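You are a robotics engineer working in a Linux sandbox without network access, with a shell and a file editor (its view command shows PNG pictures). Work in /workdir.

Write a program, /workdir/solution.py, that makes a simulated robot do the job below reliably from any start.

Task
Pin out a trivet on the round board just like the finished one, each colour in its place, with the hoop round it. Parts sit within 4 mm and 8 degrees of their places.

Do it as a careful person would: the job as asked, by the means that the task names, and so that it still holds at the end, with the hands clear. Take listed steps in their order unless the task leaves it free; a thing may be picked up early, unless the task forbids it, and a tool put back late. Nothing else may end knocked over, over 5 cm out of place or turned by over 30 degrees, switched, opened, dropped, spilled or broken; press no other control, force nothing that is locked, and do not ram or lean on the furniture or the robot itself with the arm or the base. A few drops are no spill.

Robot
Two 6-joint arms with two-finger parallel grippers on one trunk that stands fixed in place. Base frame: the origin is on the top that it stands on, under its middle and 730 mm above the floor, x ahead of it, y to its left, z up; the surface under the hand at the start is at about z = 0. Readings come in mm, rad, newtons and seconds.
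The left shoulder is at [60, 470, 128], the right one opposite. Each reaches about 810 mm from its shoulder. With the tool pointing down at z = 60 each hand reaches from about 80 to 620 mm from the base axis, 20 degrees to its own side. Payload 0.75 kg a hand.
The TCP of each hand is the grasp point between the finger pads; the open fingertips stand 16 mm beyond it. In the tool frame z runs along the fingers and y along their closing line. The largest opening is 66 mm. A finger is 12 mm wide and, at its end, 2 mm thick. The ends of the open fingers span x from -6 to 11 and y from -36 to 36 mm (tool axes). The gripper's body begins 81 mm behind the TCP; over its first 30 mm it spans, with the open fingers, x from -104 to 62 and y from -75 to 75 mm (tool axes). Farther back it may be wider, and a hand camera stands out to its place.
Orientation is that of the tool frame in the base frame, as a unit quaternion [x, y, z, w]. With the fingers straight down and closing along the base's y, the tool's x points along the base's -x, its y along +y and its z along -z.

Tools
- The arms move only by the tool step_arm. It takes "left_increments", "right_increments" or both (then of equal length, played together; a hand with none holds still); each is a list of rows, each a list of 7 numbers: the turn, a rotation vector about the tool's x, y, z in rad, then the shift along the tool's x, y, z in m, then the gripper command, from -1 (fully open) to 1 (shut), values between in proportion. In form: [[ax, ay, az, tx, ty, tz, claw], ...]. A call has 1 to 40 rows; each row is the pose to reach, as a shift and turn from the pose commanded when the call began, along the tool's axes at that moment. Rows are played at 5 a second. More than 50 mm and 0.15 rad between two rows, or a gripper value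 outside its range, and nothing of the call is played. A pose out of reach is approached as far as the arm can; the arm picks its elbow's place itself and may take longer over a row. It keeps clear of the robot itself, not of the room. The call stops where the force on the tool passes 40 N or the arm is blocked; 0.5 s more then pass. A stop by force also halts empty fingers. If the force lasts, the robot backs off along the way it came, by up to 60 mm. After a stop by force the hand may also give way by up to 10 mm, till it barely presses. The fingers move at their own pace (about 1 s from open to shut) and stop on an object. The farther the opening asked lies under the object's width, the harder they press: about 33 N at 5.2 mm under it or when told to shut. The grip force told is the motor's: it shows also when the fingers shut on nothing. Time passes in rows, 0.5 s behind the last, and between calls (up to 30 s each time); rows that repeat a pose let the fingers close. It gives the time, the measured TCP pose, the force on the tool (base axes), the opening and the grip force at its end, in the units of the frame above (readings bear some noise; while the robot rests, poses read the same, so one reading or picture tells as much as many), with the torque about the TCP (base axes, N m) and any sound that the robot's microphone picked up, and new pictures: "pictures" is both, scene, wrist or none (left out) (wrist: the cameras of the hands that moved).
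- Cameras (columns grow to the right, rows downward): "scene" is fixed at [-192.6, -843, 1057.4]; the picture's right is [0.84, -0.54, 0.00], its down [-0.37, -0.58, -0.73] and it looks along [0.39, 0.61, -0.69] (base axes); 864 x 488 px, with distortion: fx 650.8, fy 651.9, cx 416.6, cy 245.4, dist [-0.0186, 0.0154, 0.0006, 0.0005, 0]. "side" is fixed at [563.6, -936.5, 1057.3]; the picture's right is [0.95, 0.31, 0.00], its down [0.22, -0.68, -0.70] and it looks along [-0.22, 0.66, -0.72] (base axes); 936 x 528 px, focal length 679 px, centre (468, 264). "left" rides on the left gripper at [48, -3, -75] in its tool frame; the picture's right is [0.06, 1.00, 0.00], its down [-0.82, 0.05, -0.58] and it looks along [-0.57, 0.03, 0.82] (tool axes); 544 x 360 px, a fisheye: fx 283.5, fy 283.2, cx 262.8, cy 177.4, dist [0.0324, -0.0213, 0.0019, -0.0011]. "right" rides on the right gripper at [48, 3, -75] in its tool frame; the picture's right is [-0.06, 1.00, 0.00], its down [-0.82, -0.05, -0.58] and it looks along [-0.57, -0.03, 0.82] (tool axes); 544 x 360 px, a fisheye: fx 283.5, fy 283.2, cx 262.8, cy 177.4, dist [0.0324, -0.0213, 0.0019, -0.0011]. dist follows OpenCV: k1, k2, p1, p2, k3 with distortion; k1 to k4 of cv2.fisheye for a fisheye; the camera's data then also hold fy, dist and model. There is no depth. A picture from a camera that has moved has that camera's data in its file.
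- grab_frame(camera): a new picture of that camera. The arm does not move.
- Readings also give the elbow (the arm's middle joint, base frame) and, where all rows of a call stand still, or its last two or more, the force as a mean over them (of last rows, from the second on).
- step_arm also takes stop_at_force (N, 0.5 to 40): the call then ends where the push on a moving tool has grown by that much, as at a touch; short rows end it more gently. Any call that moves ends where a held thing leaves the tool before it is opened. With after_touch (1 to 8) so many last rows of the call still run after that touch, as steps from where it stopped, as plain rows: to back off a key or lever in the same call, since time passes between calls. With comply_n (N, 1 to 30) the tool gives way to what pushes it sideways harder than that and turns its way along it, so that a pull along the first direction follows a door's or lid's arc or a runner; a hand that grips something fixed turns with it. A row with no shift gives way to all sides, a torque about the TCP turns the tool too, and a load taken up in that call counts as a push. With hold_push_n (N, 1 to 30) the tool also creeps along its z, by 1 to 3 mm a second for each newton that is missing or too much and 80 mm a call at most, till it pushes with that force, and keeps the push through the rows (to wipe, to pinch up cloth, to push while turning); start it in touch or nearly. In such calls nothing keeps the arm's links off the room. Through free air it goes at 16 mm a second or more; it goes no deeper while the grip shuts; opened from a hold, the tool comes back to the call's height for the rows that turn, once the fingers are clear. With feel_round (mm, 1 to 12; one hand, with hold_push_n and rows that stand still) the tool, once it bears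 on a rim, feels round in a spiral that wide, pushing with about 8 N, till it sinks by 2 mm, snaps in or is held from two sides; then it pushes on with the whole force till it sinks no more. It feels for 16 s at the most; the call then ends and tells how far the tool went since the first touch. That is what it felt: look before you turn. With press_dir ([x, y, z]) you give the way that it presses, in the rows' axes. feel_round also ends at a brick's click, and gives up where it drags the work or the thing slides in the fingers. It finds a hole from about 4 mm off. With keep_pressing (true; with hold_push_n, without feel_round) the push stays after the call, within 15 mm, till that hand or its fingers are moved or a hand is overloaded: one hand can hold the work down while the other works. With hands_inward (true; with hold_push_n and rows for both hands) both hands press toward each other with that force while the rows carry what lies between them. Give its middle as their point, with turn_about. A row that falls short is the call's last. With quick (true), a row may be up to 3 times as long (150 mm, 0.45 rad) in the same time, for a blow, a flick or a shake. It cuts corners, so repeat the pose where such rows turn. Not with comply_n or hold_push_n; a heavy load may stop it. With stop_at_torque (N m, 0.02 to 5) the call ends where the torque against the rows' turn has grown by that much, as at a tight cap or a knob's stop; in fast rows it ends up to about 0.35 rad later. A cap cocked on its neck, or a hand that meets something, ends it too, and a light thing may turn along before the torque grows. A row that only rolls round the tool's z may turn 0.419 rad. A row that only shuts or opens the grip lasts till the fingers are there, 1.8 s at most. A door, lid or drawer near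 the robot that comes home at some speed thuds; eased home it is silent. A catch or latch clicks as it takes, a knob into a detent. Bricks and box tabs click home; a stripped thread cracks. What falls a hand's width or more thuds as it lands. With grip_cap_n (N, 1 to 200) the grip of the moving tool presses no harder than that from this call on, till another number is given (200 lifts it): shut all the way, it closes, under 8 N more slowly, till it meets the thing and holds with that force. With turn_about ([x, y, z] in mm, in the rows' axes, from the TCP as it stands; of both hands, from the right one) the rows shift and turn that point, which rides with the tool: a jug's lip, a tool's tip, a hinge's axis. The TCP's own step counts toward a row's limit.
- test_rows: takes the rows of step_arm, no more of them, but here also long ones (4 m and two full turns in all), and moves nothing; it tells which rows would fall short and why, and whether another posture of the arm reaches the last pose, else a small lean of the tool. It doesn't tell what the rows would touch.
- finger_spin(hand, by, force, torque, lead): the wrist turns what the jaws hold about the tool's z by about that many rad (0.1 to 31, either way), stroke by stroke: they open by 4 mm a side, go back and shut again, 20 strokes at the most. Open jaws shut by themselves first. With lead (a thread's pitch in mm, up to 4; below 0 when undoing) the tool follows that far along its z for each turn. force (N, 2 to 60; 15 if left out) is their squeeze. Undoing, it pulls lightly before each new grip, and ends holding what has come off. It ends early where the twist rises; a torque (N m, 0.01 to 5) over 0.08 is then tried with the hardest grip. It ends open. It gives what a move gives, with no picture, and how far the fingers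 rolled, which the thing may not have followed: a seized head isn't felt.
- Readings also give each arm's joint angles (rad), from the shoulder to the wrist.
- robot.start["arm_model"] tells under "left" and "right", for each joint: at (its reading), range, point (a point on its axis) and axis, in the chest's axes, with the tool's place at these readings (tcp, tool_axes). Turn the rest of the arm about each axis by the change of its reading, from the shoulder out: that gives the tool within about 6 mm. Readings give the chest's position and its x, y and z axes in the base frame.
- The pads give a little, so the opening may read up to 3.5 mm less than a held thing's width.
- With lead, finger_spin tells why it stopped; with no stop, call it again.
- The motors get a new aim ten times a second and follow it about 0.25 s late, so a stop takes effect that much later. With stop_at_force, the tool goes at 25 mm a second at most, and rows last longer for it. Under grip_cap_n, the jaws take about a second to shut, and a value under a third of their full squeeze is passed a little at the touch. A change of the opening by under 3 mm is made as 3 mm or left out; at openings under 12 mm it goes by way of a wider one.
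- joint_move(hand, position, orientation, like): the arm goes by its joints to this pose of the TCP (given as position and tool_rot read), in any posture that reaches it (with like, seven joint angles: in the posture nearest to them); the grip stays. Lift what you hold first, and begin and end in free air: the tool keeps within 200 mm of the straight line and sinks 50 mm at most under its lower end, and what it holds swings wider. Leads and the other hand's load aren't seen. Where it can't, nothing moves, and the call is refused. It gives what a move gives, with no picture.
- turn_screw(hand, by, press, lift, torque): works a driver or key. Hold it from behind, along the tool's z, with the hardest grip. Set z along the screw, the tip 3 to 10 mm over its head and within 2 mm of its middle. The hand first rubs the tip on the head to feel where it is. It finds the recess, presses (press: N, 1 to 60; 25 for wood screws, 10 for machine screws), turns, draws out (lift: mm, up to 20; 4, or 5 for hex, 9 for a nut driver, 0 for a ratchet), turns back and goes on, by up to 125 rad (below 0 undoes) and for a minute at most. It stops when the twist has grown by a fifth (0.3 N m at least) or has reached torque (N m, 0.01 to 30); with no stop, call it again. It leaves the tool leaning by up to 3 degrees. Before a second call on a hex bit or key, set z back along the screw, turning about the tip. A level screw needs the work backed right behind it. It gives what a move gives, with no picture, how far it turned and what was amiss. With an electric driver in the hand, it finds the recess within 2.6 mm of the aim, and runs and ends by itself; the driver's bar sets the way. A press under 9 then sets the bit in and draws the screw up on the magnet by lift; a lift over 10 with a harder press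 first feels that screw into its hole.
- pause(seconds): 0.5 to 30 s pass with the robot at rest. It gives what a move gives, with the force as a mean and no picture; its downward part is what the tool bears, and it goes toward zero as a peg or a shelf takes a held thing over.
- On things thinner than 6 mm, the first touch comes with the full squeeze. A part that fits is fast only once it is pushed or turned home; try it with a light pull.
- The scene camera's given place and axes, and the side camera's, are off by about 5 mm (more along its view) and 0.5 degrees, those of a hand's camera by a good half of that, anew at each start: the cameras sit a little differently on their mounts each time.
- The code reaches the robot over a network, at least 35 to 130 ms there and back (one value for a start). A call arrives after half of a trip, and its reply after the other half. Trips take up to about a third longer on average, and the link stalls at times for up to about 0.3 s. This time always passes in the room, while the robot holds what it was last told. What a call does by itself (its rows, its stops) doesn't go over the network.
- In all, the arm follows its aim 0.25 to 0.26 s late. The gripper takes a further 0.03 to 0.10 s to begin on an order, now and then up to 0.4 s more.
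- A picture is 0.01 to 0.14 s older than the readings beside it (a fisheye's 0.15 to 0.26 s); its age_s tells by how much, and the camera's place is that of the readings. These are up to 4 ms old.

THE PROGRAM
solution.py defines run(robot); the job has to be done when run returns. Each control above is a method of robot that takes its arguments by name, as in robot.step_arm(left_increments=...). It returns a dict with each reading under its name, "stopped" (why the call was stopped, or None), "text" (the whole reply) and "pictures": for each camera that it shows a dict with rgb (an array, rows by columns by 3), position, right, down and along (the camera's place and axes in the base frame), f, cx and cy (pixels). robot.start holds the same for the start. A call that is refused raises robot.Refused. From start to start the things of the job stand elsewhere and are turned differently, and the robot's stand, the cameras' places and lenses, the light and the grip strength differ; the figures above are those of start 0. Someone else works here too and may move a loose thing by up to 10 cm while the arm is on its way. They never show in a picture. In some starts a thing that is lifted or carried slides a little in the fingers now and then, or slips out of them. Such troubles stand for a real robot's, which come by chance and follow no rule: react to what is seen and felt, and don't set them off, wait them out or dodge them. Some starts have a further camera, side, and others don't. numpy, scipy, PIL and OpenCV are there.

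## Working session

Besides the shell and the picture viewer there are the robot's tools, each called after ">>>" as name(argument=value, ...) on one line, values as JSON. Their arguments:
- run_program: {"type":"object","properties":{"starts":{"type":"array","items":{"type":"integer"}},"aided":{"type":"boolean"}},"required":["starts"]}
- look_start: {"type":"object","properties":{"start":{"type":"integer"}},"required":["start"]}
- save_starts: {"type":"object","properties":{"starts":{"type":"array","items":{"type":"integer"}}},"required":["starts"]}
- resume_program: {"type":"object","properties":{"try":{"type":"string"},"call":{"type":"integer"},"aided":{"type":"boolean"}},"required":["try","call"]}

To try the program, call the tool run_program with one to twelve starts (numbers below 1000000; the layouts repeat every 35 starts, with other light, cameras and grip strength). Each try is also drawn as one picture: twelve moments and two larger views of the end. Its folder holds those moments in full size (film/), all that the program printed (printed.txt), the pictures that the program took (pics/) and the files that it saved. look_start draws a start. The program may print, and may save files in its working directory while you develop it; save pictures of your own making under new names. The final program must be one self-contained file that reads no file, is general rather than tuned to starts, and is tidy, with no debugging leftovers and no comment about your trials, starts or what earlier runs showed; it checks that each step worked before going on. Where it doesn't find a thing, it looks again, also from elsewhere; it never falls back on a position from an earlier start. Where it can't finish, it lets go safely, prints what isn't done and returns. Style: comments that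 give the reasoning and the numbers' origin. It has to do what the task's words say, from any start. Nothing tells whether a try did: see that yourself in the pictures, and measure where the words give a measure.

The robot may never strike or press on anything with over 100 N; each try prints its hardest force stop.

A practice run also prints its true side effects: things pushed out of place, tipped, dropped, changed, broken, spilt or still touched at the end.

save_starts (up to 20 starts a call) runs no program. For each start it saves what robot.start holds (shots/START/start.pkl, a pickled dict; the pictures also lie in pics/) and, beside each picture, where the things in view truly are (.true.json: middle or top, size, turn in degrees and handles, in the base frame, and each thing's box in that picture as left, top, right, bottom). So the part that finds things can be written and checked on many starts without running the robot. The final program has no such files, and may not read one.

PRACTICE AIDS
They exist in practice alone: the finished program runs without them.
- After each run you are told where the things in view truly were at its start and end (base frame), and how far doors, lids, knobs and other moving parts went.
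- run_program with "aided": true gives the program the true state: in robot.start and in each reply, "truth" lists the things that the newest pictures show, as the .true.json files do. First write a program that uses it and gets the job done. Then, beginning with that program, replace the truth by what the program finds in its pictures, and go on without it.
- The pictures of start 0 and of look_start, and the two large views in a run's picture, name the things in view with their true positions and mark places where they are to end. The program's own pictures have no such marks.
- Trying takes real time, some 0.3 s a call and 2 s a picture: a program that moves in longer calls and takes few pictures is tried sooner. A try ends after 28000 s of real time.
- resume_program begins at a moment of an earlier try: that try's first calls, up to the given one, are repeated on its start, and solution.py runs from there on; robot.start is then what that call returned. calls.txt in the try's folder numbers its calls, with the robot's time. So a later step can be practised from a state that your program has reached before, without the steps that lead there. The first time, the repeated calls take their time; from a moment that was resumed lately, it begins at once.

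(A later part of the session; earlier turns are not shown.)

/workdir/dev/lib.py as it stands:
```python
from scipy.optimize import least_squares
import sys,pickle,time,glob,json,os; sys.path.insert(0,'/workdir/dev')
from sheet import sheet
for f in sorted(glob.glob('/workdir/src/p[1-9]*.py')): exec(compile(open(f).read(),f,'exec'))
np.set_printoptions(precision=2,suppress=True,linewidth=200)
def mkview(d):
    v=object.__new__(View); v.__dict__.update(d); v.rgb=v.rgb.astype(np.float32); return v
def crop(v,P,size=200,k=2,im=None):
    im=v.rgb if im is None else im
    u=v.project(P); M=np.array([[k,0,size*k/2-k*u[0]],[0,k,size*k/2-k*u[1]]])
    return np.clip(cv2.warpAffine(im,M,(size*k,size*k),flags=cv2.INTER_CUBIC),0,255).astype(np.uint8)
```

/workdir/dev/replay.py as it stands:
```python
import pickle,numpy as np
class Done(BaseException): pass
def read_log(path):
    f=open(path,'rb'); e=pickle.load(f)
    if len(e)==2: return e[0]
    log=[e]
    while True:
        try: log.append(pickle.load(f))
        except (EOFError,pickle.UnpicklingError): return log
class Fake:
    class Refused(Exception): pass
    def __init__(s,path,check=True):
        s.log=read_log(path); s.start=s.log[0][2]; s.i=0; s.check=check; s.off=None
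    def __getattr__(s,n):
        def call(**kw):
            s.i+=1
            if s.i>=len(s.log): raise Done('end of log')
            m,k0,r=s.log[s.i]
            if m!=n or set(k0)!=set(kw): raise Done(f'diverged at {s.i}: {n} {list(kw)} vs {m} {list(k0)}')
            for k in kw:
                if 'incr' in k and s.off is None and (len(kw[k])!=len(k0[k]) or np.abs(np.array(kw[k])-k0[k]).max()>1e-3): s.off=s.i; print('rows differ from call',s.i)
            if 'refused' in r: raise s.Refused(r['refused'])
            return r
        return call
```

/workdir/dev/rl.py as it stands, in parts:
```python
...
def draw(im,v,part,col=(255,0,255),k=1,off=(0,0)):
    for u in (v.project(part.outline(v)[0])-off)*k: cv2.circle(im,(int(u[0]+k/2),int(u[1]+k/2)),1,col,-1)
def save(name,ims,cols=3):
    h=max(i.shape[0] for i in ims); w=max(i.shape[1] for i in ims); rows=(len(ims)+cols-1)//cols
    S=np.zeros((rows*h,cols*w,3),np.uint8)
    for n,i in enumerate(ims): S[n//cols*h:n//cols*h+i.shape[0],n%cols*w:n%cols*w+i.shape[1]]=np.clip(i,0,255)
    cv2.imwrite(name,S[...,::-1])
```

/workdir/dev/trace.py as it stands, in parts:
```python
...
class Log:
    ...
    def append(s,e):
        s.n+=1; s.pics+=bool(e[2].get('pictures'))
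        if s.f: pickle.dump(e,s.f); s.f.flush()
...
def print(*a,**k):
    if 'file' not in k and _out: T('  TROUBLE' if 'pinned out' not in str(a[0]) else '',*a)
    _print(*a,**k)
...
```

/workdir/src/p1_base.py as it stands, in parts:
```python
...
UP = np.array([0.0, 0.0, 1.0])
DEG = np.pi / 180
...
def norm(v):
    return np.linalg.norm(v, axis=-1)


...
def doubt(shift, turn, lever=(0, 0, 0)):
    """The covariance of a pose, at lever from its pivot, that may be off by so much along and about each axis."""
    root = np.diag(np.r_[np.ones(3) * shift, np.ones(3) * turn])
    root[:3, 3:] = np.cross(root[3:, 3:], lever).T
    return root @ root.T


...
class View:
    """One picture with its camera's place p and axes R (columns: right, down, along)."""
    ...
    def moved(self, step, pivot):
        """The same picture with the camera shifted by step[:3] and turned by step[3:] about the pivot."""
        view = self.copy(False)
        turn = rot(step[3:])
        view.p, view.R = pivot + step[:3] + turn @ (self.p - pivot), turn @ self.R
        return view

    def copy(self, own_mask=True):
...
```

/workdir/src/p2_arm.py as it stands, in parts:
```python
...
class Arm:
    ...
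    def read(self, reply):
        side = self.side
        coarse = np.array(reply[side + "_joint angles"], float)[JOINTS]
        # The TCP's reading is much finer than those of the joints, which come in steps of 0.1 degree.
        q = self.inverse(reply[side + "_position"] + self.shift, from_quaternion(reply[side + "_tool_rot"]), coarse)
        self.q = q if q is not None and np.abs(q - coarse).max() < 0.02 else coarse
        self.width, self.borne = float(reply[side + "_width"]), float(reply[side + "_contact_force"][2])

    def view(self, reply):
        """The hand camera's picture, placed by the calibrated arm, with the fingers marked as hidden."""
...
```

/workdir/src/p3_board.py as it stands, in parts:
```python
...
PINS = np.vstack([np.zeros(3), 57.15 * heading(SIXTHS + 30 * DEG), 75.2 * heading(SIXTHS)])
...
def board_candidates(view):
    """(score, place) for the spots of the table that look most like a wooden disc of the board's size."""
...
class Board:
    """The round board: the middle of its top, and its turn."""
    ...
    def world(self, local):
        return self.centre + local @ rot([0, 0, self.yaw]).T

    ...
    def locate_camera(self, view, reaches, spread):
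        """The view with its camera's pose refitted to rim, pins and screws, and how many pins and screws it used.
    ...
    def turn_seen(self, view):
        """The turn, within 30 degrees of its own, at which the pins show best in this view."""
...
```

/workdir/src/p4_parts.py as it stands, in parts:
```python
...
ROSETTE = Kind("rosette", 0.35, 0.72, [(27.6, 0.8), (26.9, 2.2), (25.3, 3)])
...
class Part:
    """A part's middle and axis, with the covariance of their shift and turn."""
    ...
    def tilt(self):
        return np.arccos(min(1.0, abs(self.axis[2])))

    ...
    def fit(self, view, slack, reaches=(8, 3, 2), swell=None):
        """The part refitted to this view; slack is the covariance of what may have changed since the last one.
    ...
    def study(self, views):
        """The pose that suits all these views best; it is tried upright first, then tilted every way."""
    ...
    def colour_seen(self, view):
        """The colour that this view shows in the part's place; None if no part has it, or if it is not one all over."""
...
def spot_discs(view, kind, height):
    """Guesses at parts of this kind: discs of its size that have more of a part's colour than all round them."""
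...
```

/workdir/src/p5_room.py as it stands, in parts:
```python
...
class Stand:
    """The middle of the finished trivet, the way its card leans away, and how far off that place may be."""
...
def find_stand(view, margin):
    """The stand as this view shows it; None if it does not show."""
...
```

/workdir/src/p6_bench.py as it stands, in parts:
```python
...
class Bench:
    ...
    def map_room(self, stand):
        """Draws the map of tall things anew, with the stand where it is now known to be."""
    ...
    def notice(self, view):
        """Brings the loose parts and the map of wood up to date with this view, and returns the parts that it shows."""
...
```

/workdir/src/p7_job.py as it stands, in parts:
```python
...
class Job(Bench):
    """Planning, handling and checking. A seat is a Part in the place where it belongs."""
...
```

```bash
cd /workdir; grep -h -B3 "does not show" runs/014_start547/trace.txt runs/017_start713/trace.txt | cut -c1-130; for r in 014_start530 019_start811 020_start1019; do grep -m1 -B1 -A9 "insert False" runs/$r/trace.txt | cut -c1-170; echo; done
```

```text
 230    713    shift [-0.1 -0.5 -0.5]
 238    722    settle False 8 [ 0.7 -0.8  0.9]
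 242    729    settle False 2 [ 0.3 -3.3  1.2]
 243    729   TROUBLE Trying again for the red rosette: the red rosette does not show in the fingers.
--
 163    401    shift [-0.6 -0.2 -0.5]
 171    409    settle False 8 [ 0.6 -2.5  3.5] F-5
 175    416    settle True 2 [-0.1  0.4 -0.4] F-2
 176    416   TROUBLE Trying again for the cream rosette: the cream rosette does not show in the fingers.
  61    205    load [1.7 0.2 8.1] [47.1  0. ] m0.39 sw-1.2 w53.9 new at [281.3  38.4  35.2] t39 [true striped [280.0, 39.0, 37.0] t39]
  62    207   insert False
  63    214    ARRIVE OFF [-2.3  0.7 -3.6]
  63    214    load [1.7 0.2 8.1] [47.1  0. ] m0.39 sw-1.2 w53.9 same at [137.6 120.8  30.8] t1 [true striped [140.0, 123.0, 30.0] t2]
  65    217    settle True 1 [-1.2 -0.2  0.1]
  65    217   SETDOWN [138.8 119.8  12.6]
  68    227    notice sR[141,121,5]0.77
  69    230    notice gB[180,-47,12]0.98 cB[136,-32,10]0.97 sR[141,121,4]0.79 bR[313,212,23]0.90
  69    230   inspect [138.8 119.8   3. ] -> striped rosette [141.2 121.1   3.2] t0 m0.76 [true striped [141.0, 122.0, 3.0] t0]
  69    230   grasp left hold [ 3.  0. 13.] tilt 0 turn 0 direct
  72    236    settle False 2 [-0.7  1.8 -2.6]

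  76    241    load [3.8 0.1 7.9] [37.6 -2.5] m0.73 sw-0.1 w54.1 new at [327.2  68.5  35.3] t30 [true black [330.0, 68.0, 35.0] t29]
  77    243   insert False
  78    250    ARRIVE OFF [-1.   1.8 -4.7]
  78    250    load [3.8 0.1 7.9] [37.6 -2.5] m0.73 sw-0.1 w54.1 same at [399.  141.9  29.9] t2 [true black [402.0, 142.0, 30.0] t3]
  82    255    settle True 3 [-1.2  1.  -0.5] F-4
  82    255   SETDOWN [398.8 141.   12.1]
  85    264    notice bR[399,142,4]0.85
  86    268    notice cB[396,14,9]0.97 bR[399,142,3]0.79
  86    268   inspect [398.8 141.    3. ] -> black rosette [398.8 141.6   3. ] t0 m0.80 [true black [401.0, 142.0, 3.0] t0]
  86    268   grasp left hold [ 3.  0. 13.] tilt -0 turn -84 direct
  87    274    settle True 0 [ 1.3 -0.1  0.3] F3

  60    204    load [ 3.1  1.1 12.6] [82.1  5.3] m0.64 sw-0.5 w54.0 new at [273.4  42.   29. ] t75 [true striped [280.0, 39.0, 36.0] t37]
  61    206   insert False
  62    212    load [ 3.1  1.1 12.6] [82.1  5.3] m0.64 sw-0.5 w54.0 same at [137.6 140.1  31.2] t35 [true striped [144.0, 144.0, 36.0] t5]
  63    214    settle True 0 [ 1.3  1.1 -0.8] F3
  63    214   SETDOWN [141.3 141.1  10. ]
  66    223    notice gB[133,54,11]0.96 bR[305,213,23]0.84
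  67    226    notice gB[133,52,9]0.95 cB[122,-17,10]0.95 bR[303,214,23]0.87
  68    233    notice sR[139,144,5]0.72
  68    233   inspect [141.3 141.1   3. ] -> striped rosette [140.2 143.7   3.1] t0 m0.70 [true striped [148.0, 145.0, 3.0] t0]
  68    233   grasp left hold [ 3.  0. 13.] tilt 0 turn 3 direct
  69    240    settle True 0 [ 0.3 -0.2  0.7] F4
```

```bash
cd /workdir; cat > dev/ul.py <<'E'
exec(open('/workdir/dev/rl.py').read())
class R0:
    Refused=KeyError
    def __init__(s,n): s.start=pickle.load(open(f'/workdir/shots/{n}/start.pkl','rb'))
def ujob(n,x=280):
    j=Job(R0(n)); j.board=Board([x,40,18]); j.map_room(find_stand(View(j.robot.start['pictures']['scene']),30) or Stand(np.array([580,75,106.]),0,30)); return j
def uview(j,run,i,side='left',width=66,place=True):
    d=json.load(open(f'/workdir/runs/{run}/pics/{i:03d}_{side}.json')); d['rgb']=cv2.imread(f'/workdir/runs/{run}/pics/{i:03d}_{side}.png')[...,::-1]
    a=j.arms[side=='right']; a.width=width; v=a.view({'pictures':{side:d}}); g=View(d); v.p,v.R=g.p,g.R
    if place:
        c=min((p for _,p in board_candidates(v)),key=lambda p:norm(p-j.board.centre)); v.p=v.p+j.board.centre-c
        v,_=j.board.locate_camera(v,(25,15),(15,3*DEG)); b=Board(j.board.centre,j.board.turn_seen(v))
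        v=v.moved(np.r_[0,0,0,0,0,-b.yaw],b.centre)
        v,n=j.board.locate_camera(v,(10,5,3,3),(15,5*DEG)); v.n=n
    return v
E
cat > /tmp/a.py <<'E'
exec(open('/workdir/dev/ul.py').read())
j=ujob(2000); S=[Part(ROSETTE,c,p+3*UP) for c,p in zip(('striped','black','cream'),j.board.world(PINS))]; j.seated=S[:2]
V=[uview(j,'023_start2000',i) for i in (129,130,131,132)]
print([v.n for v in V],[v.p.round() for v in V])
for v in V:
    j.loose=[]; print([(str(p),p.centre,round(p.tilt()/DEG),round(p.match,2)) for p in j.notice(v) if p.kind is ROSETTE], [(g.centre.round(),g.colour_seen(v)) for g in spot_discs(v,ROSETTE,18) if norm(g.centre-S[2].centre)<40])
ims=[]
for a,b in itertools.combinations(range(3),2):
    p=S[2].study([V[a],V[b]]); print(a,b,p.centre,p.axis,round(p.match,2),[p.colour_seen(v) for v in V])
for c in ([280,90,37],[280,95,37]):
  for a,b in itertools.combinations(range(3),2):
    p=Part(ROSETTE,'cream',c).study([V[a],V[b]]); print(c,a,b,p.centre,p.axis,round(p.match,2),[p.colour_seen(v) for v in V],[round(p.fit(v,doubt(.7,.005)).match,2) for v in V])
for v in V[:3]:
    im=v.rgb.copy(); draw(im,v,p); ims.append(crop(v,p.centre,200,2,im))
save('t.png',ims)
E
python /tmp/a.py
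```

```text
[np.int64(9), np.int64(13), np.int64(7), np.int64(10)] [array([240., 161., 177.]), array([287.,  83., 190.]), array([165.,  95., 150.]), array([204., 220., 295.])]
[] []
[] []
[] []
[] []
0 1 [281.91  94.88  38.83] [ 0.44 -0.55  0.72] 0.5 ['cream', 'cream', 'cream', 'cream']
0 2 [284.73  94.26  35.7 ] [ 0.44 -0.55  0.7 ] 0.4 ['cream', 'cream', 'cream', 'cream']
1 2 [281.82  94.43  38.74] [ 0.44 -0.55  0.71] 0.49 ['cream', 'cream', 'cream', 'cream']
[280, 90, 37] 0 1 [281.93  94.82  39.55] [ 0.44 -0.56  0.7 ] 0.51 ['cream', 'cream', 'cream', 'cream'] [np.float64(0.42), np.float64(0.74), np.float64(0.4), np.float64(0.43)]
[280, 90, 37] 0 2 [283.22  74.96  29.55] [ 0.44 -0.11  0.89] 0.5 ['striped', None, 'striped', None] [np.float64(0.42), np.float64(0.36), np.float64(0.32), np.float64(0.47)]
[280, 90, 37] 1 2 [281.74  94.46  38.85] [ 0.44 -0.55  0.71] 0.49 ['cream', 'cream', 'cream', 'cream'] [np.float64(0.4), np.float64(0.74), np.float64(0.41), np.float64(0.42)]
[280, 95, 37] 0 1 [283.47  92.58  45.88] [ 0.42 -0.39  0.82] 0.47 ['striped', 'cream', None, None] [np.float64(0.48), np.float64(0.46), np.float64(0.19), np.float64(0.5)]
[280, 95, 37] 0 2 [286.92  72.17  18.5 ] [0.3  0.01 0.95] 0.48 [None, 'striped', None, None] [np.float64(0.43), np.float64(0.32), np.float64(0.48), np.float64(0.37)]
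[280, 95, 37] 1 2 [281.74  94.46  38.86] [ 0.44 -0.55  0.71] 0.49 ['cream', 'cream', 'cream', 'cream'] [np.float64(0.4), np.float64(0.74), np.float64(0.41), np.float64(0.42)]
```

View /workdir/t.png

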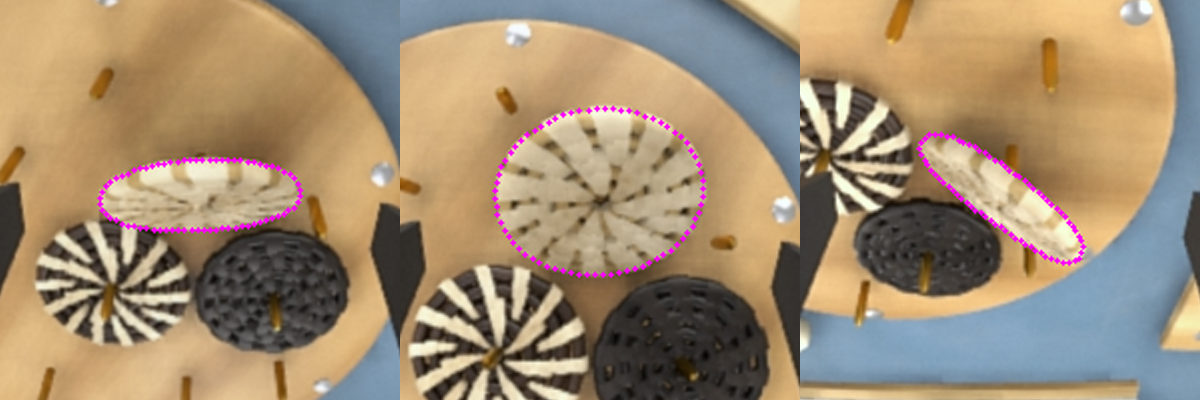

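```bash
cd /workdir; ls; wc -l solution.py src/*; cat dev/mk.sh; diff -rq src bak/src_c10
```

```text
__pycache__
bak
cache
dev
pics
runs
shots
solution.py
src
start0
t.png
  2027 solution.py
   221 src/p1_base.py
   287 src/p2_arm.py
   195 src/p3_board.py
   360 src/p4_parts.py
   132 src/p5_room.py
   361 src/p6_bench.py
   471 src/p7_job.py
  4054 total
#!/bin/sh
cd /workdir; if [ "$1" = final ]; then cat src/p[1-9]*.py > solution.py; else cat src/p[1-9]*.py dev/trace.py > solution.py; fi; python -m py_compile solution.py && wc -l solution.py
```

```bash
cd /workdir; cat src/p7_job.py
```

```text
# ---------------------------------------------------------------- the job

class Grip:
    """How a kind of part is held.

    depths: tool z of its middle, the firmest first; the others keep the fingertips off what it lies on.
    opening: to come down round it, 5 mm or more a side. widths: what the gripper reads on it.
    tilts: least, best and greatest lean of the hand (degrees) at which the camera sees it well enough to place it.
    release: how high over its seat it is let go, so that the fingertips stay over the rosettes.
    """

    def __init__(self, depths, opening, widths, tilts, release):
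        self.depths, self.opening, self.widths, self.tilts, self.release = depths, opening, widths, tilts, release


GRIPS = {ROSETTE: Grip((11.5, 13, 14.3), 66, (51, 58), (-6, 8, 31), 10.5),
         BEAD: Grip((11, 13, 14.5), 30, (12, 19.5), (-26, -3, 26), 8),
         HOOP: Grip((14, 16, 18), 22, (1, 9), (-16, 0, 26), 3)}
PAD = 3.0           # tool x of the middle of the fingertips
HOVER = 22.0        # the last look at a part is taken from this far over it
MAX_LEAN = 46 * DEG
# A part finds its pin from 2 mm off; after a miss it is tried that much ahead, behind and to the sides.
RETRIES = [(0, 0), (0, 0), (1.8, 0), (-1.8, 0), (0, 1.8), (0, -1.8)]


def holds(arm):
    """Whether the fingers still stand as far apart as their load is wide."""
    return bool(arm.load) and GRIPS[arm.load.kind].widths[0] < arm.width < GRIPS[arm.load.kind].widths[1]


def lean_for(load):
    """The hand's tilt and roll at which its load stands upright."""
    x, y, z = load.axis * np.sign(load.axis[2] + 1e-9)
    return np.arctan2(x, z), np.clip(-np.arctan2(y, z), -0.15, 0.15)


def release_height(load):
    """A load that sits deep in the fingers is let go higher, by 3 mm at most, as they reach farther down beside it."""
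    grip = GRIPS[load.kind]
    return grip.release + np.clip(grip.depths[0] - load.centre[2], 0, 3)


def cheapest(options, extra):
    """Of options (cost, ...), the one with the least cost + extra(...)[0].

    Returns that sum with the rest of what extra gave, or None if extra refuses them all.
    """
    best = None
    for cost, *option in sorted(options, key=lambda option: option[0]):
        if best and cost >= best[0]:
            break
        more = extra(*option)
        if more and (not best or cost + more[0] < best[0]):
            best = (cost + more[0], *more[1:])
    return best


class Job(Bench):
    """Planning, handling and checking. A seat is a Part in the place where it belongs."""

    def __init__(self, robot):
        super().__init__(robot)
        self.seats, self.failed_grasps = [], []

    # Planning.

    def work_posture(self, arm, p, R, load, fingers, heights):
        """(cost, posture) for gripping or letting go in this pose; None if it is out of reach or blocked."""
        turn = wrap(bearing(np.cross(R[:, 1], UP)) - bearing(p - arm.shoulder))
        P = p + fingers @ R.T
        cost = next((cost for margin, cost in ((6, 0), (4, 1), (2, 4)) if heights.gap(P, margin) > 1), None)
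        q = None if cost is None else arm.posture(p, R)
        if q is None:
            return None
        # The last bit down is done without the wrist, so the hand leans differently above the work.
        hover = arm.shifted(q, load.centre * [1, 0, 1], HOVER * UP)
        above, lean = arm.forward(hover)
        raised = arm.posture(above + max(self.rise(above, lean, load), 0) * UP, lean)
        if raised is None:
            return None
        tight = {28: 0, 16: 0.2, 8: 1, 4: 4}.get(min(self.room(arm, posture) for posture in (q, hover, raised)))
        # Near full stretch shoulder and elbow work against each other, and their friction spoils fine moves.
        stretch = max(0, norm(arm.wrist(p, R)) / arm.reach - 0.85) / 0.1
        return None if tight is None else (cost + tight + (turn / (110 * DEG)) ** 2 + stretch ** 2, q)

    def plan_release(self, arm, load, centre, heights, tilt, roll):
        """(cost, posture) that holds the load with its middle at centre and the hand at this lean."""
        width = 2 * load.kind.radius if load.kind is not HOOP else 5
        fingers = finger_points(width, width + 10)

        def extra(yaw):
            R = pointing(bearing(centre - arm.shoulder) + yaw * DEG, tilt, roll)
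            return self.work_posture(arm, centre - R @ load.centre, R, load, fingers, heights)

        return cheapest([(abs(yaw) / 1000, yaw) for yaw in range(-160, 161, 10)], extra)

    def plan_seating(self, arm, load, seat, heights):
        """(cost, posture) that holds the load upright over its seat; None if this hold does not allow that."""
        grip = GRIPS[seat.kind]
        if not grip.tilts[0] - 5 <= lean_for(load)[0] / DEG <= grip.tilts[2] + 5:
            return None
        return self.plan_release(arm, load, seat.centre + release_height(load) * UP, heights, *lean_for(load))

    def plan_grasp(self, part, seat):
        """The arm, its posture, the load's pose in the hand, and whether that hold takes it straight to its seat."""
        grip, heights, seating = GRIPS[part.kind], self.obstacles(part), {}
        low, best, high = grip.tilts
        fingers = finger_points(2 * part.kind.radius if part.kind is not HOOP else 5, grip.opening)
        # The fingers close across the part's axis. Failing that, a bead can be taken any way to get it into the open.
        axes = [(0, part.axis), (0, -part.axis)] + ([(8, UP)] if part.kind is BEAD and part.tilt() > 5 * DEG else [])
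        options = []
        for (cost, axis), yaw, tilt in itertools.product(axes, range(0, 360, 12), range(-90, 91, 6)):
            if axis[2] < -0.7:
                continue
            R = turn_between(UP, axis) @ pointing(bearing(axis) + yaw * DEG, tilt * DEG)
            lean = np.arccos(np.clip(-R[2, 2], -1, 1))
            if abs(R[2, 1]) < 0.2 and lean < MAX_LEAN:
                cost += min(((tilt - best) / 14) ** 2, 4 + abs(tilt - best) / 20) + (lean / (35 * DEG)) ** 2
                cost += 5 * sum(norm(rotvec(R.T @ other)) < 25 * DEG for other in self.failed_grasps)
                for arm, (k, depth), side in itertools.product(self.arms, enumerate(grip.depths),
                                                               (-HOOP_WALL, HOOP_WALL) if part.kind is HOOP else (0,)):
                    options.append((cost + k + 0.2 * arm.parked, arm, R, np.array([PAD, side, depth])))

        def extra(arm, R, centre):
            load = Part(part.kind, part.colour, centre, R.T @ part.axis)
            grasp = self.work_posture(arm, part.centre - R @ centre, R, load, fingers, heights)
            if not grasp:
                return None
            tilt = round(lean_for(load)[0] / DEG)
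            key = (arm, tilt, centre[1])
            if key not in seating:
                suits = part.alike(seat) and low <= tilt <= high and abs(load.axis[1]) < 0.1
                seating[key] = suits and self.plan_seating(arm, load, seat, heights)
            # Setting it down on the way to take it anew costs as much as a tight squeeze and a poor view together.
            return grasp[0] + (seating[key][0] if seating[key] else 9), arm, grasp[1], load, bool(seating[key])

        plan = cheapest(options, extra)
        if not plan:
            raise Trouble(f"no hand can get at the {part}")
        return plan[1:]

    # Handling.

    def pick(self, part, arm, q, load):
        """Takes the part in the posture q and lifts it; a grasp counts as failed until it has got that far."""
        grip, pad = GRIPS[part.kind], load.centre * [1, 0, 1]
        R = arm.forward(q)[1]
        self.failed_grasps.append(R)
        arm.opening = grip.opening
        view = self.travel(arm, arm.shifted(q, pad, HOVER * UP))
        # Away from the board the arm is off by a few mm, differently in each posture, but little in height.
        seen = part.fit(view, doubt([3, 3, 0.5], [0.01, 0.01, 0]), (16, 7, 3, 2))
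        if seen.match < 0.45:
            raise Trouble(f"the {part} is no longer where it was")
        goal = seen.centre + R @ (pad - load.centre)
        arm.settle(pad, goal + HOVER * UP, 1.5, 5, 2)
        arm.nudge(pad, goal + 2 * UP)
        arm.settle(pad, goal, 1.2, 0.8, 6)
        # Fingertips that have landed on the part stay 5 mm or more too high.
        off = arm.place_of(pad) - goal
        if norm(level(off)) > 3 or abs(off[2]) > 4.5:
            raise Trouble(f"the fingers did not get down round the {part}")
        load = seen.within(*arm.pose())
        view = arm.grip(0, look=True)
        # The closing fingers centre the part between them and set its axis across them.
        load.centre[1] = np.sign(load.centre[1]) * HOOP_WALL if part.kind is HOOP else 0
        load.axis = unit(load.axis * [1, abs(load.axis[1]) > 0.25, 1])
        load.covariance = doubt(0, 0)
        arm.load, load.swell = load, None
        self.check_load(arm, view, [1.5, 1, 1], [0.02, 0.06, 0.02])
        arm.nudge(pad, goal + 14 * UP)
        self.failed_grasps.pop()

    def check_load(self, arm, view, shift=(2.5, 0.3, 2.5), turn=(0.01, 0.1, 0.01)):
        """Refits the load's pose in the hand; it may have slid, turned about the fingers' closing line, or gone."""
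        load = arm.load
        if not holds(arm):
            raise Trouble(f"the {load} is not in the fingers")
        view = view.copy(False)
        view.p, view.R = arm.mount
        slack = doubt(shift, turn, load.centre * [0, 1, 0])

        def merit(fit):
            """A clear bore speaks for a bead's tilt; else the pose that asks for less movement is the likelier."""
            return fit.match + min(fit.bore, 0.35) - 0.25 * fit.angle_to(load) - 0.02 * norm(fit.centre - load.centre)

        # A wide search can catch on other edges, so it has to do clearly better than one close to an earlier fit.
        best = load.fit(view, doubt(0.3, 0.003), (3, 2), load.swell)
        top = merit(best) + (-0.15 if load.swell is None else 0.15)
        for angle in (0, 18, -18, 36, -36, 54, -54, 75, -75):
            start = Part(load.kind, load.colour, load.centre, rot([0, angle * DEG, 0]) @ load.axis, load.covariance)
            fit = start.fit(view, slack, (14, 6, 3, 2), load.swell)
            if merit(fit) > top:
                best, top = fit, merit(fit)
            if top > (1 if load.kind is BEAD else max(0.45, 0.75 * load.match)):
                break
        if best.match < 0.35:
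            raise Trouble(f"the {load} does not show in the fingers")
        # Distance is judged poorly by size: where nothing has moved across the picture, the first fit holds.
        moved = norm(np.cross(best.centre - load.centre, unit(load.centre - view.p)))
        if load.swell is None or moved > 0.5 or best.angle_to(load) > min(4 * DEG, 1.5 / load.kind.radius):
            arm.load = best

    def board_shift(self, arm, view, point):
        """How far from its place in the model this view shows a point over the board."""
        placed = self.by_board(view, [arm.load.placed(*view.tool)])
        return view.p + view.R @ placed.R.T @ (point - placed.p) - point

    @staticmethod
    def underside(load):
        """The middle of the load's lower face, in tool axes."""
        return load.centre + load.axis * np.sign(load.axis[2]) * load.kind.half

    def lower(self, arm, goal):
        """Brings the load's underside to the goal. A nudge would tip the hand, too much so for the wide hoop."""
        point = self.underside(arm.load)
        if arm.load.kind is HOOP:
            p, R = arm.pose()
            arm.go(p + goal - arm.place_of(point), R)
        else:
            arm.nudge(point, goal)

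    def insert(self, arm, seat):
        """Threads the load onto its pin, or lays it round the rest; tells whether it is there, ready to be let go."""
        foot = seat.centre - seat.kind.half * UP
        tip = foot + PIN_HEIGHT * UP
        for ahead, aside in RETRIES:
            plan = self.plan_seating(arm, arm.load, seat, self.obstacles())
            if not plan:
                return False
            p, R = arm.forward(plan[1])
            forward, way = unit(np.cross(R[:, 1], UP)), (PIN_HEIGHT + 14 - release_height(arm.load)) * UP
            # A bead waits a little beyond its pin, so that the camera sees the pin itself.
            hover = (arm.posture(p + way, R) if seat.kind is HOOP else
                     arm.shifted(plan[1], self.underside(arm.load), way + 12 * forward * (seat.kind is BEAD)))
            planned, leeway = arm.load, (2 if seat.kind is HOOP else 5) * DEG
            view = self.travel(arm, plan[1] if hover is None else hover)
            self.check_load(arm, view)
            if arm.load.angle_to(planned) > leeway:
                continue
            shift = self.board_shift(arm, view, tip)
            offset = ahead * forward + aside * np.cross(UP, forward)
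            self.lower(arm, tip + shift + offset + 6 * UP)
            view = arm.look()
            self.check_load(arm, view)
            if arm.load.angle_to(planned) > 1.5 * leeway:
                continue
            shift = (shift + self.board_shift(arm, view, tip)) / 2 + offset
            # The last bit of the way onto the pin is left to the shoulder, so that no other joint can jump.
            point = self.underside(arm.load)
            arc = arm.levers(arm.joints(), point)[1][1]
            arc = UP if seat.kind is HOOP else arc / arc[2]
            # Sticking joints can make the hand hunt round its goal by 2 mm; then half of that has to do.
            for across, height in ((0.6, 1.8), (1.1, 3)):
                arm.settle(point, tip + shift + 3.5 * arc, across, height, 8)
            self.lower(arm, arm.place_of(point) - (arm.place_of(point) - tip - shift + 4 * UP)[2] * arc)
            goal = foot + shift + release_height(arm.load) * UP
            self.lower(arm, goal)
            arm.settle(self.underside(arm.load), goal, 2, 1.5, 2, press=True)
            self.check_load(arm, arm.look())
            # What has missed its pin holds the soft arm up, is pushed aside, or tips in the fingers.
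            off, tilt = arm.place_of(self.underside(arm.load)) - goal, arm.load.placed(*arm.pose()).tilt()
            if norm(level(off)) < 4 and off[2] < 5 and tilt < (4 if seat.kind is HOOP else 25) * DEG:
                return True
            self.lower(arm, tip + shift + 12 * UP)
        return False

    def set_down(self, arm, seat):
        """Lowers the load onto a bare spot of the table that this arm and the one nearest to its seat reach well."""
        load, heights = arm.load, self.obstacles()
        bare = ((heights.top < 0) & (self.wood == 0)).astype(np.uint8)
        space = cv2.distanceTransform(bare, cv2.DIST_L2, 5) * Heights.CELL
        spots = block((20, -460, 0), (580, 460, 0), 20)
        spots = spots[space[heights.cells(spots)] > load.kind.radius + 16]
        helper = min(self.arms, key=lambda other: norm(other.shoulder - seat.centre)) if load.kind is not HOOP else arm
        cost = sum(np.maximum(np.abs(norm(level(spots - other.shoulder)) - 380) - 110, 0) for other in (arm, helper))
        cost += 0.2 * norm(spots - seat.centre) + 2 * np.maximum(170 - norm(spots), 0)
        cost -= np.minimum(space[heights.cells(spots)], 45)
        # The fingertips stay over the table, which turns a tipped part upright as it is lowered.
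        tilt, roll = lean_for(load)
        tilt = np.clip(tilt, -32 * DEG, 44 * DEG)
        height = max(load.kind.half + 1.5, 2.5 - ((TIPS - load.centre) @ pointing(0, tilt, roll)[2]).min())
        for spot in spots[np.argsort(cost)][:120]:
            plan = self.plan_release(arm, load, spot + height * UP, heights, tilt, roll)
            if plan:
                self.check_load(arm, self.travel(arm, arm.shifted(plan[1], load.centre, HOVER * UP)))
                arm.nudge(arm.load.centre, spot + (height + 2) * UP)
                arm.settle(arm.load.centre, spot + height * UP, 3, 1, 3)
                return
        raise Trouble(f"there is no room to set the {load} down")

    def let_go(self, arm):
        """Opens a little, rises clear, and notes where the part has to be looked for."""
        part, point = arm.load.placed(*arm.pose()), arm.load.centre * [1, 0, 1]
        part.centre[2] = part.kind.half + BOARD_HEIGHT * self.on_board(part)
        arm.load = None
        self.loose.append(part)
        arm.grip(max(arm.width + 9, 15))
        arm.nudge(point, arm.place_of(point) + 24 * UP)
        return part

    # Checking.

    @staticmethod
    def sits(part, seat):
        """Within the 4 mm and 8 degrees that are asked; only a pin lets a part lie that close to its seat."""
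        # A bead's pin hides the bore that tells its tilt, and leaves it none; the hoop has 3 mm of play round the rest.
        tilt, play = {BEAD: (90, 2.8), ROSETTE: (5, 2.8), HOOP: (3, 3.8)}[part.kind]
        off = part.centre - seat.centre
        return norm(level(off)) < play and abs(off[2]) < play and part.tilt() <= tilt * DEG

    def shows(self, view, seat):
        """Whether this view, placed by the board, shows the right part lying in the seat."""
        part = seat.fit(view, doubt([1, 1, 1.5], 0.07), (5, 3, 2))
        # Its colour was checked before it was picked up, so a clear outline will do where the light hides the colour.
        needed = {seat.colour: seat.kind.sure - 0.28, None: seat.kind.sure}.get(part.colour_seen(view), 1)
        return part.match > needed and part.seen > 0.6 and self.sits(part, seat)

    def review(self):
        """Looks over the whole board; what no view shows in its seat is dealt with again."""
        doubtful = list(self.seated)
        for view in itertools.islice(self.views_of(self.board.centre, 250), 3):
            view = self.by_board(view)
            doubtful = [seat for seat in doubtful if not self.shows(view, seat)]
            if not doubtful:
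                break
        for seat in doubtful:
            self.seated.remove(seat)
            self.loose.append(Part(seat.kind, seat.colour, seat.centre))

    # The whole job.

    def search(self, kind, near):
        """Looks to take: at this spot, then at all the table outward from it, and all that again from other sides."""
        for turn, offset in ((0, 0), (60, 60), (-60, -60)):
            self.ruled_out = []
            yield near, turn
            # From afar a blurred striped rosette passes for a cream one, so the parts of that kind get a close look.
            yield from [(part.centre, turn, 175) for part in self.loose if part.kind is kind]
            spots = block((20, -400, 0), (530, 380, 0), 200) + [offset, offset, 0]
            yield from ((spot, turn) for spot in sorted(spots, key=lambda spot: norm(spot - near)))

    def in_the_way(self, seat):
        """A part that has come to lie across this seat and does not belong there; None if the seat is free."""
        for hint in [part for part in self.loose if part.overlaps(seat) and not part.alike(seat)]:
            part = self.inspect(hint)
            if part and part.overlaps(seat):
                return part
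            self.loose += [part] if part else []
        return None

    def locate(self, seat):
        """A loose part of the kind and colour for this seat."""
        looks = None
        for _ in range(110):
            hints = [part for part in self.loose if part.alike(seat)]
            if hints:
                hint = min(hints, key=lambda part: norm(part.centre - seat.centre))
                part = self.inspect(hint)
                if part:
                    return part
                # It has rolled off or been moved, most likely not far.
                self.survey(hint.centre)
                looks = looks or self.search(seat.kind, hint.centre)
            else:
                looks = looks or self.search(seat.kind, seat.centre)
                look = next(looks, None)
                if look is None:
                    break
                self.survey(*look)
        return None

    def lay_aside(self, arm, seat):
        """Gets a load that is still held down to a bare spot or, failing that, to just over what lies under it."""
        if self.rise(*arm.pose(), arm.load) < 20:
            try:
                return self.set_down(arm, seat)
            except Trouble as trouble:
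                print(f"While setting the {arm.load} down: {trouble}.")
        p, R = arm.pose()
        fall = self.obstacles(arm.load.placed(p, R)).gap(p + self.shape(arm.load) @ R.T, 4)
        if fall > 8 and holds(arm):
            arm.go(p - (fall - 4) * UP, R)

    def recover(self, seat):
        """Empties the hands: what is still held is set down, and what has gone is looked for under the hand."""
        for arm in self.arms:
            try:
                if holds(arm):
                    self.lay_aside(arm, seat)
            except Trouble as trouble:
                print(f"While lowering the {arm.load}: {trouble}.")
            if arm.load:
                self.let_go(arm)

    def fill(self, seat):
        """Finds the part for this seat and puts it there, as often as it takes."""
        self.failed_grasps = []
        for _ in range(10):
            try:
                self.recover(seat)
                part = self.in_the_way(seat) or self.locate(seat)
                if part is None:
                    print(f"No {seat} was found.")
                    return
                if part.alike(seat) and self.sits(part, seat):
                    self.seated.append(seat)
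                    return
                self.loose.append(part)
                arm, q, load, direct = self.plan_grasp(part, seat)
                self.pick(part, arm, q, load)
                self.loose.remove(part)
                inserted = direct and self.insert(arm, seat)
                if not inserted:
                    self.set_down(arm, seat)
                part = self.let_go(arm)
                views = self.views_of(seat.centre, 250 if seat.kind is HOOP else 175)
                for view in itertools.islice(views, 2 if inserted else 0):
                    if self.shows(self.by_board(view), seat):
                        self.loose.remove(part)
                        self.seated.append(seat)
                        return
            except SETBACKS as trouble:
                print(f"Trying again for the {seat}: {trouble}.")
        self.recover(seat)

    def work(self):
        """Takes stock, then fills the seats in rounds; a later round takes up what an earlier one left or upset."""
        for arm in self.arms:
            arm.bend_elbow()
            self.park(arm)
        self.find_board_and_stand()
        for arm in self.arms:
            self.calibrate(arm)
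        colours = self.read_sample()
        self.seats = [Part(kind, colour, pin + kind.half * UP)
                      for kind, colour, pin in zip(KINDS, colours, self.board.world(PINS))]
        self.seats.append(Part(HOOP, "striped", self.board.centre + HOOP.half * UP))
        for row, y in enumerate((-400, -220, -40, 150, 340)):
            for x in (70, 270, 470)[::1 if row % 2 else -1]:
                self.survey(np.array([x, y, 0.0]))
        # Rosettes come first, as they would catch on the beads, and the hoop last, as it would be in the fingers' way.
        for kinds in [(ROSETTE,)] * 3 + [(ROSETTE, BEAD)] * 2 + [(ROSETTE, BEAD, HOOP)] * 3:
            empty = [seat for seat in self.seats if seat.kind in kinds and seat not in self.seated]
            for seat in empty:
                self.fill(seat)
            if empty:
                self.review()


def run(robot):
    """Does the job, moves the empty hands clear however it went, and prints what is left undone."""
    job = Job(robot)
    try:
        job.work()
    except SETBACKS as trouble:
        print(f"Stopping: {trouble}.")
    for arm in job.arms:
        try:
            if arm.load:
                job.let_go(arm)
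            job.park(arm)
        except Trouble as trouble:
            print(f"While clearing away, {trouble}.")
    missing = [str(seat) for seat in job.seats if seat not in job.seated]
    if not job.seats:
        print("Not done: no part has been placed.")
    elif missing:
        print("Not done: " + ", ".join(missing) + ".")
    else:
        print("The trivet is pinned out, with the hoop round it.")
```

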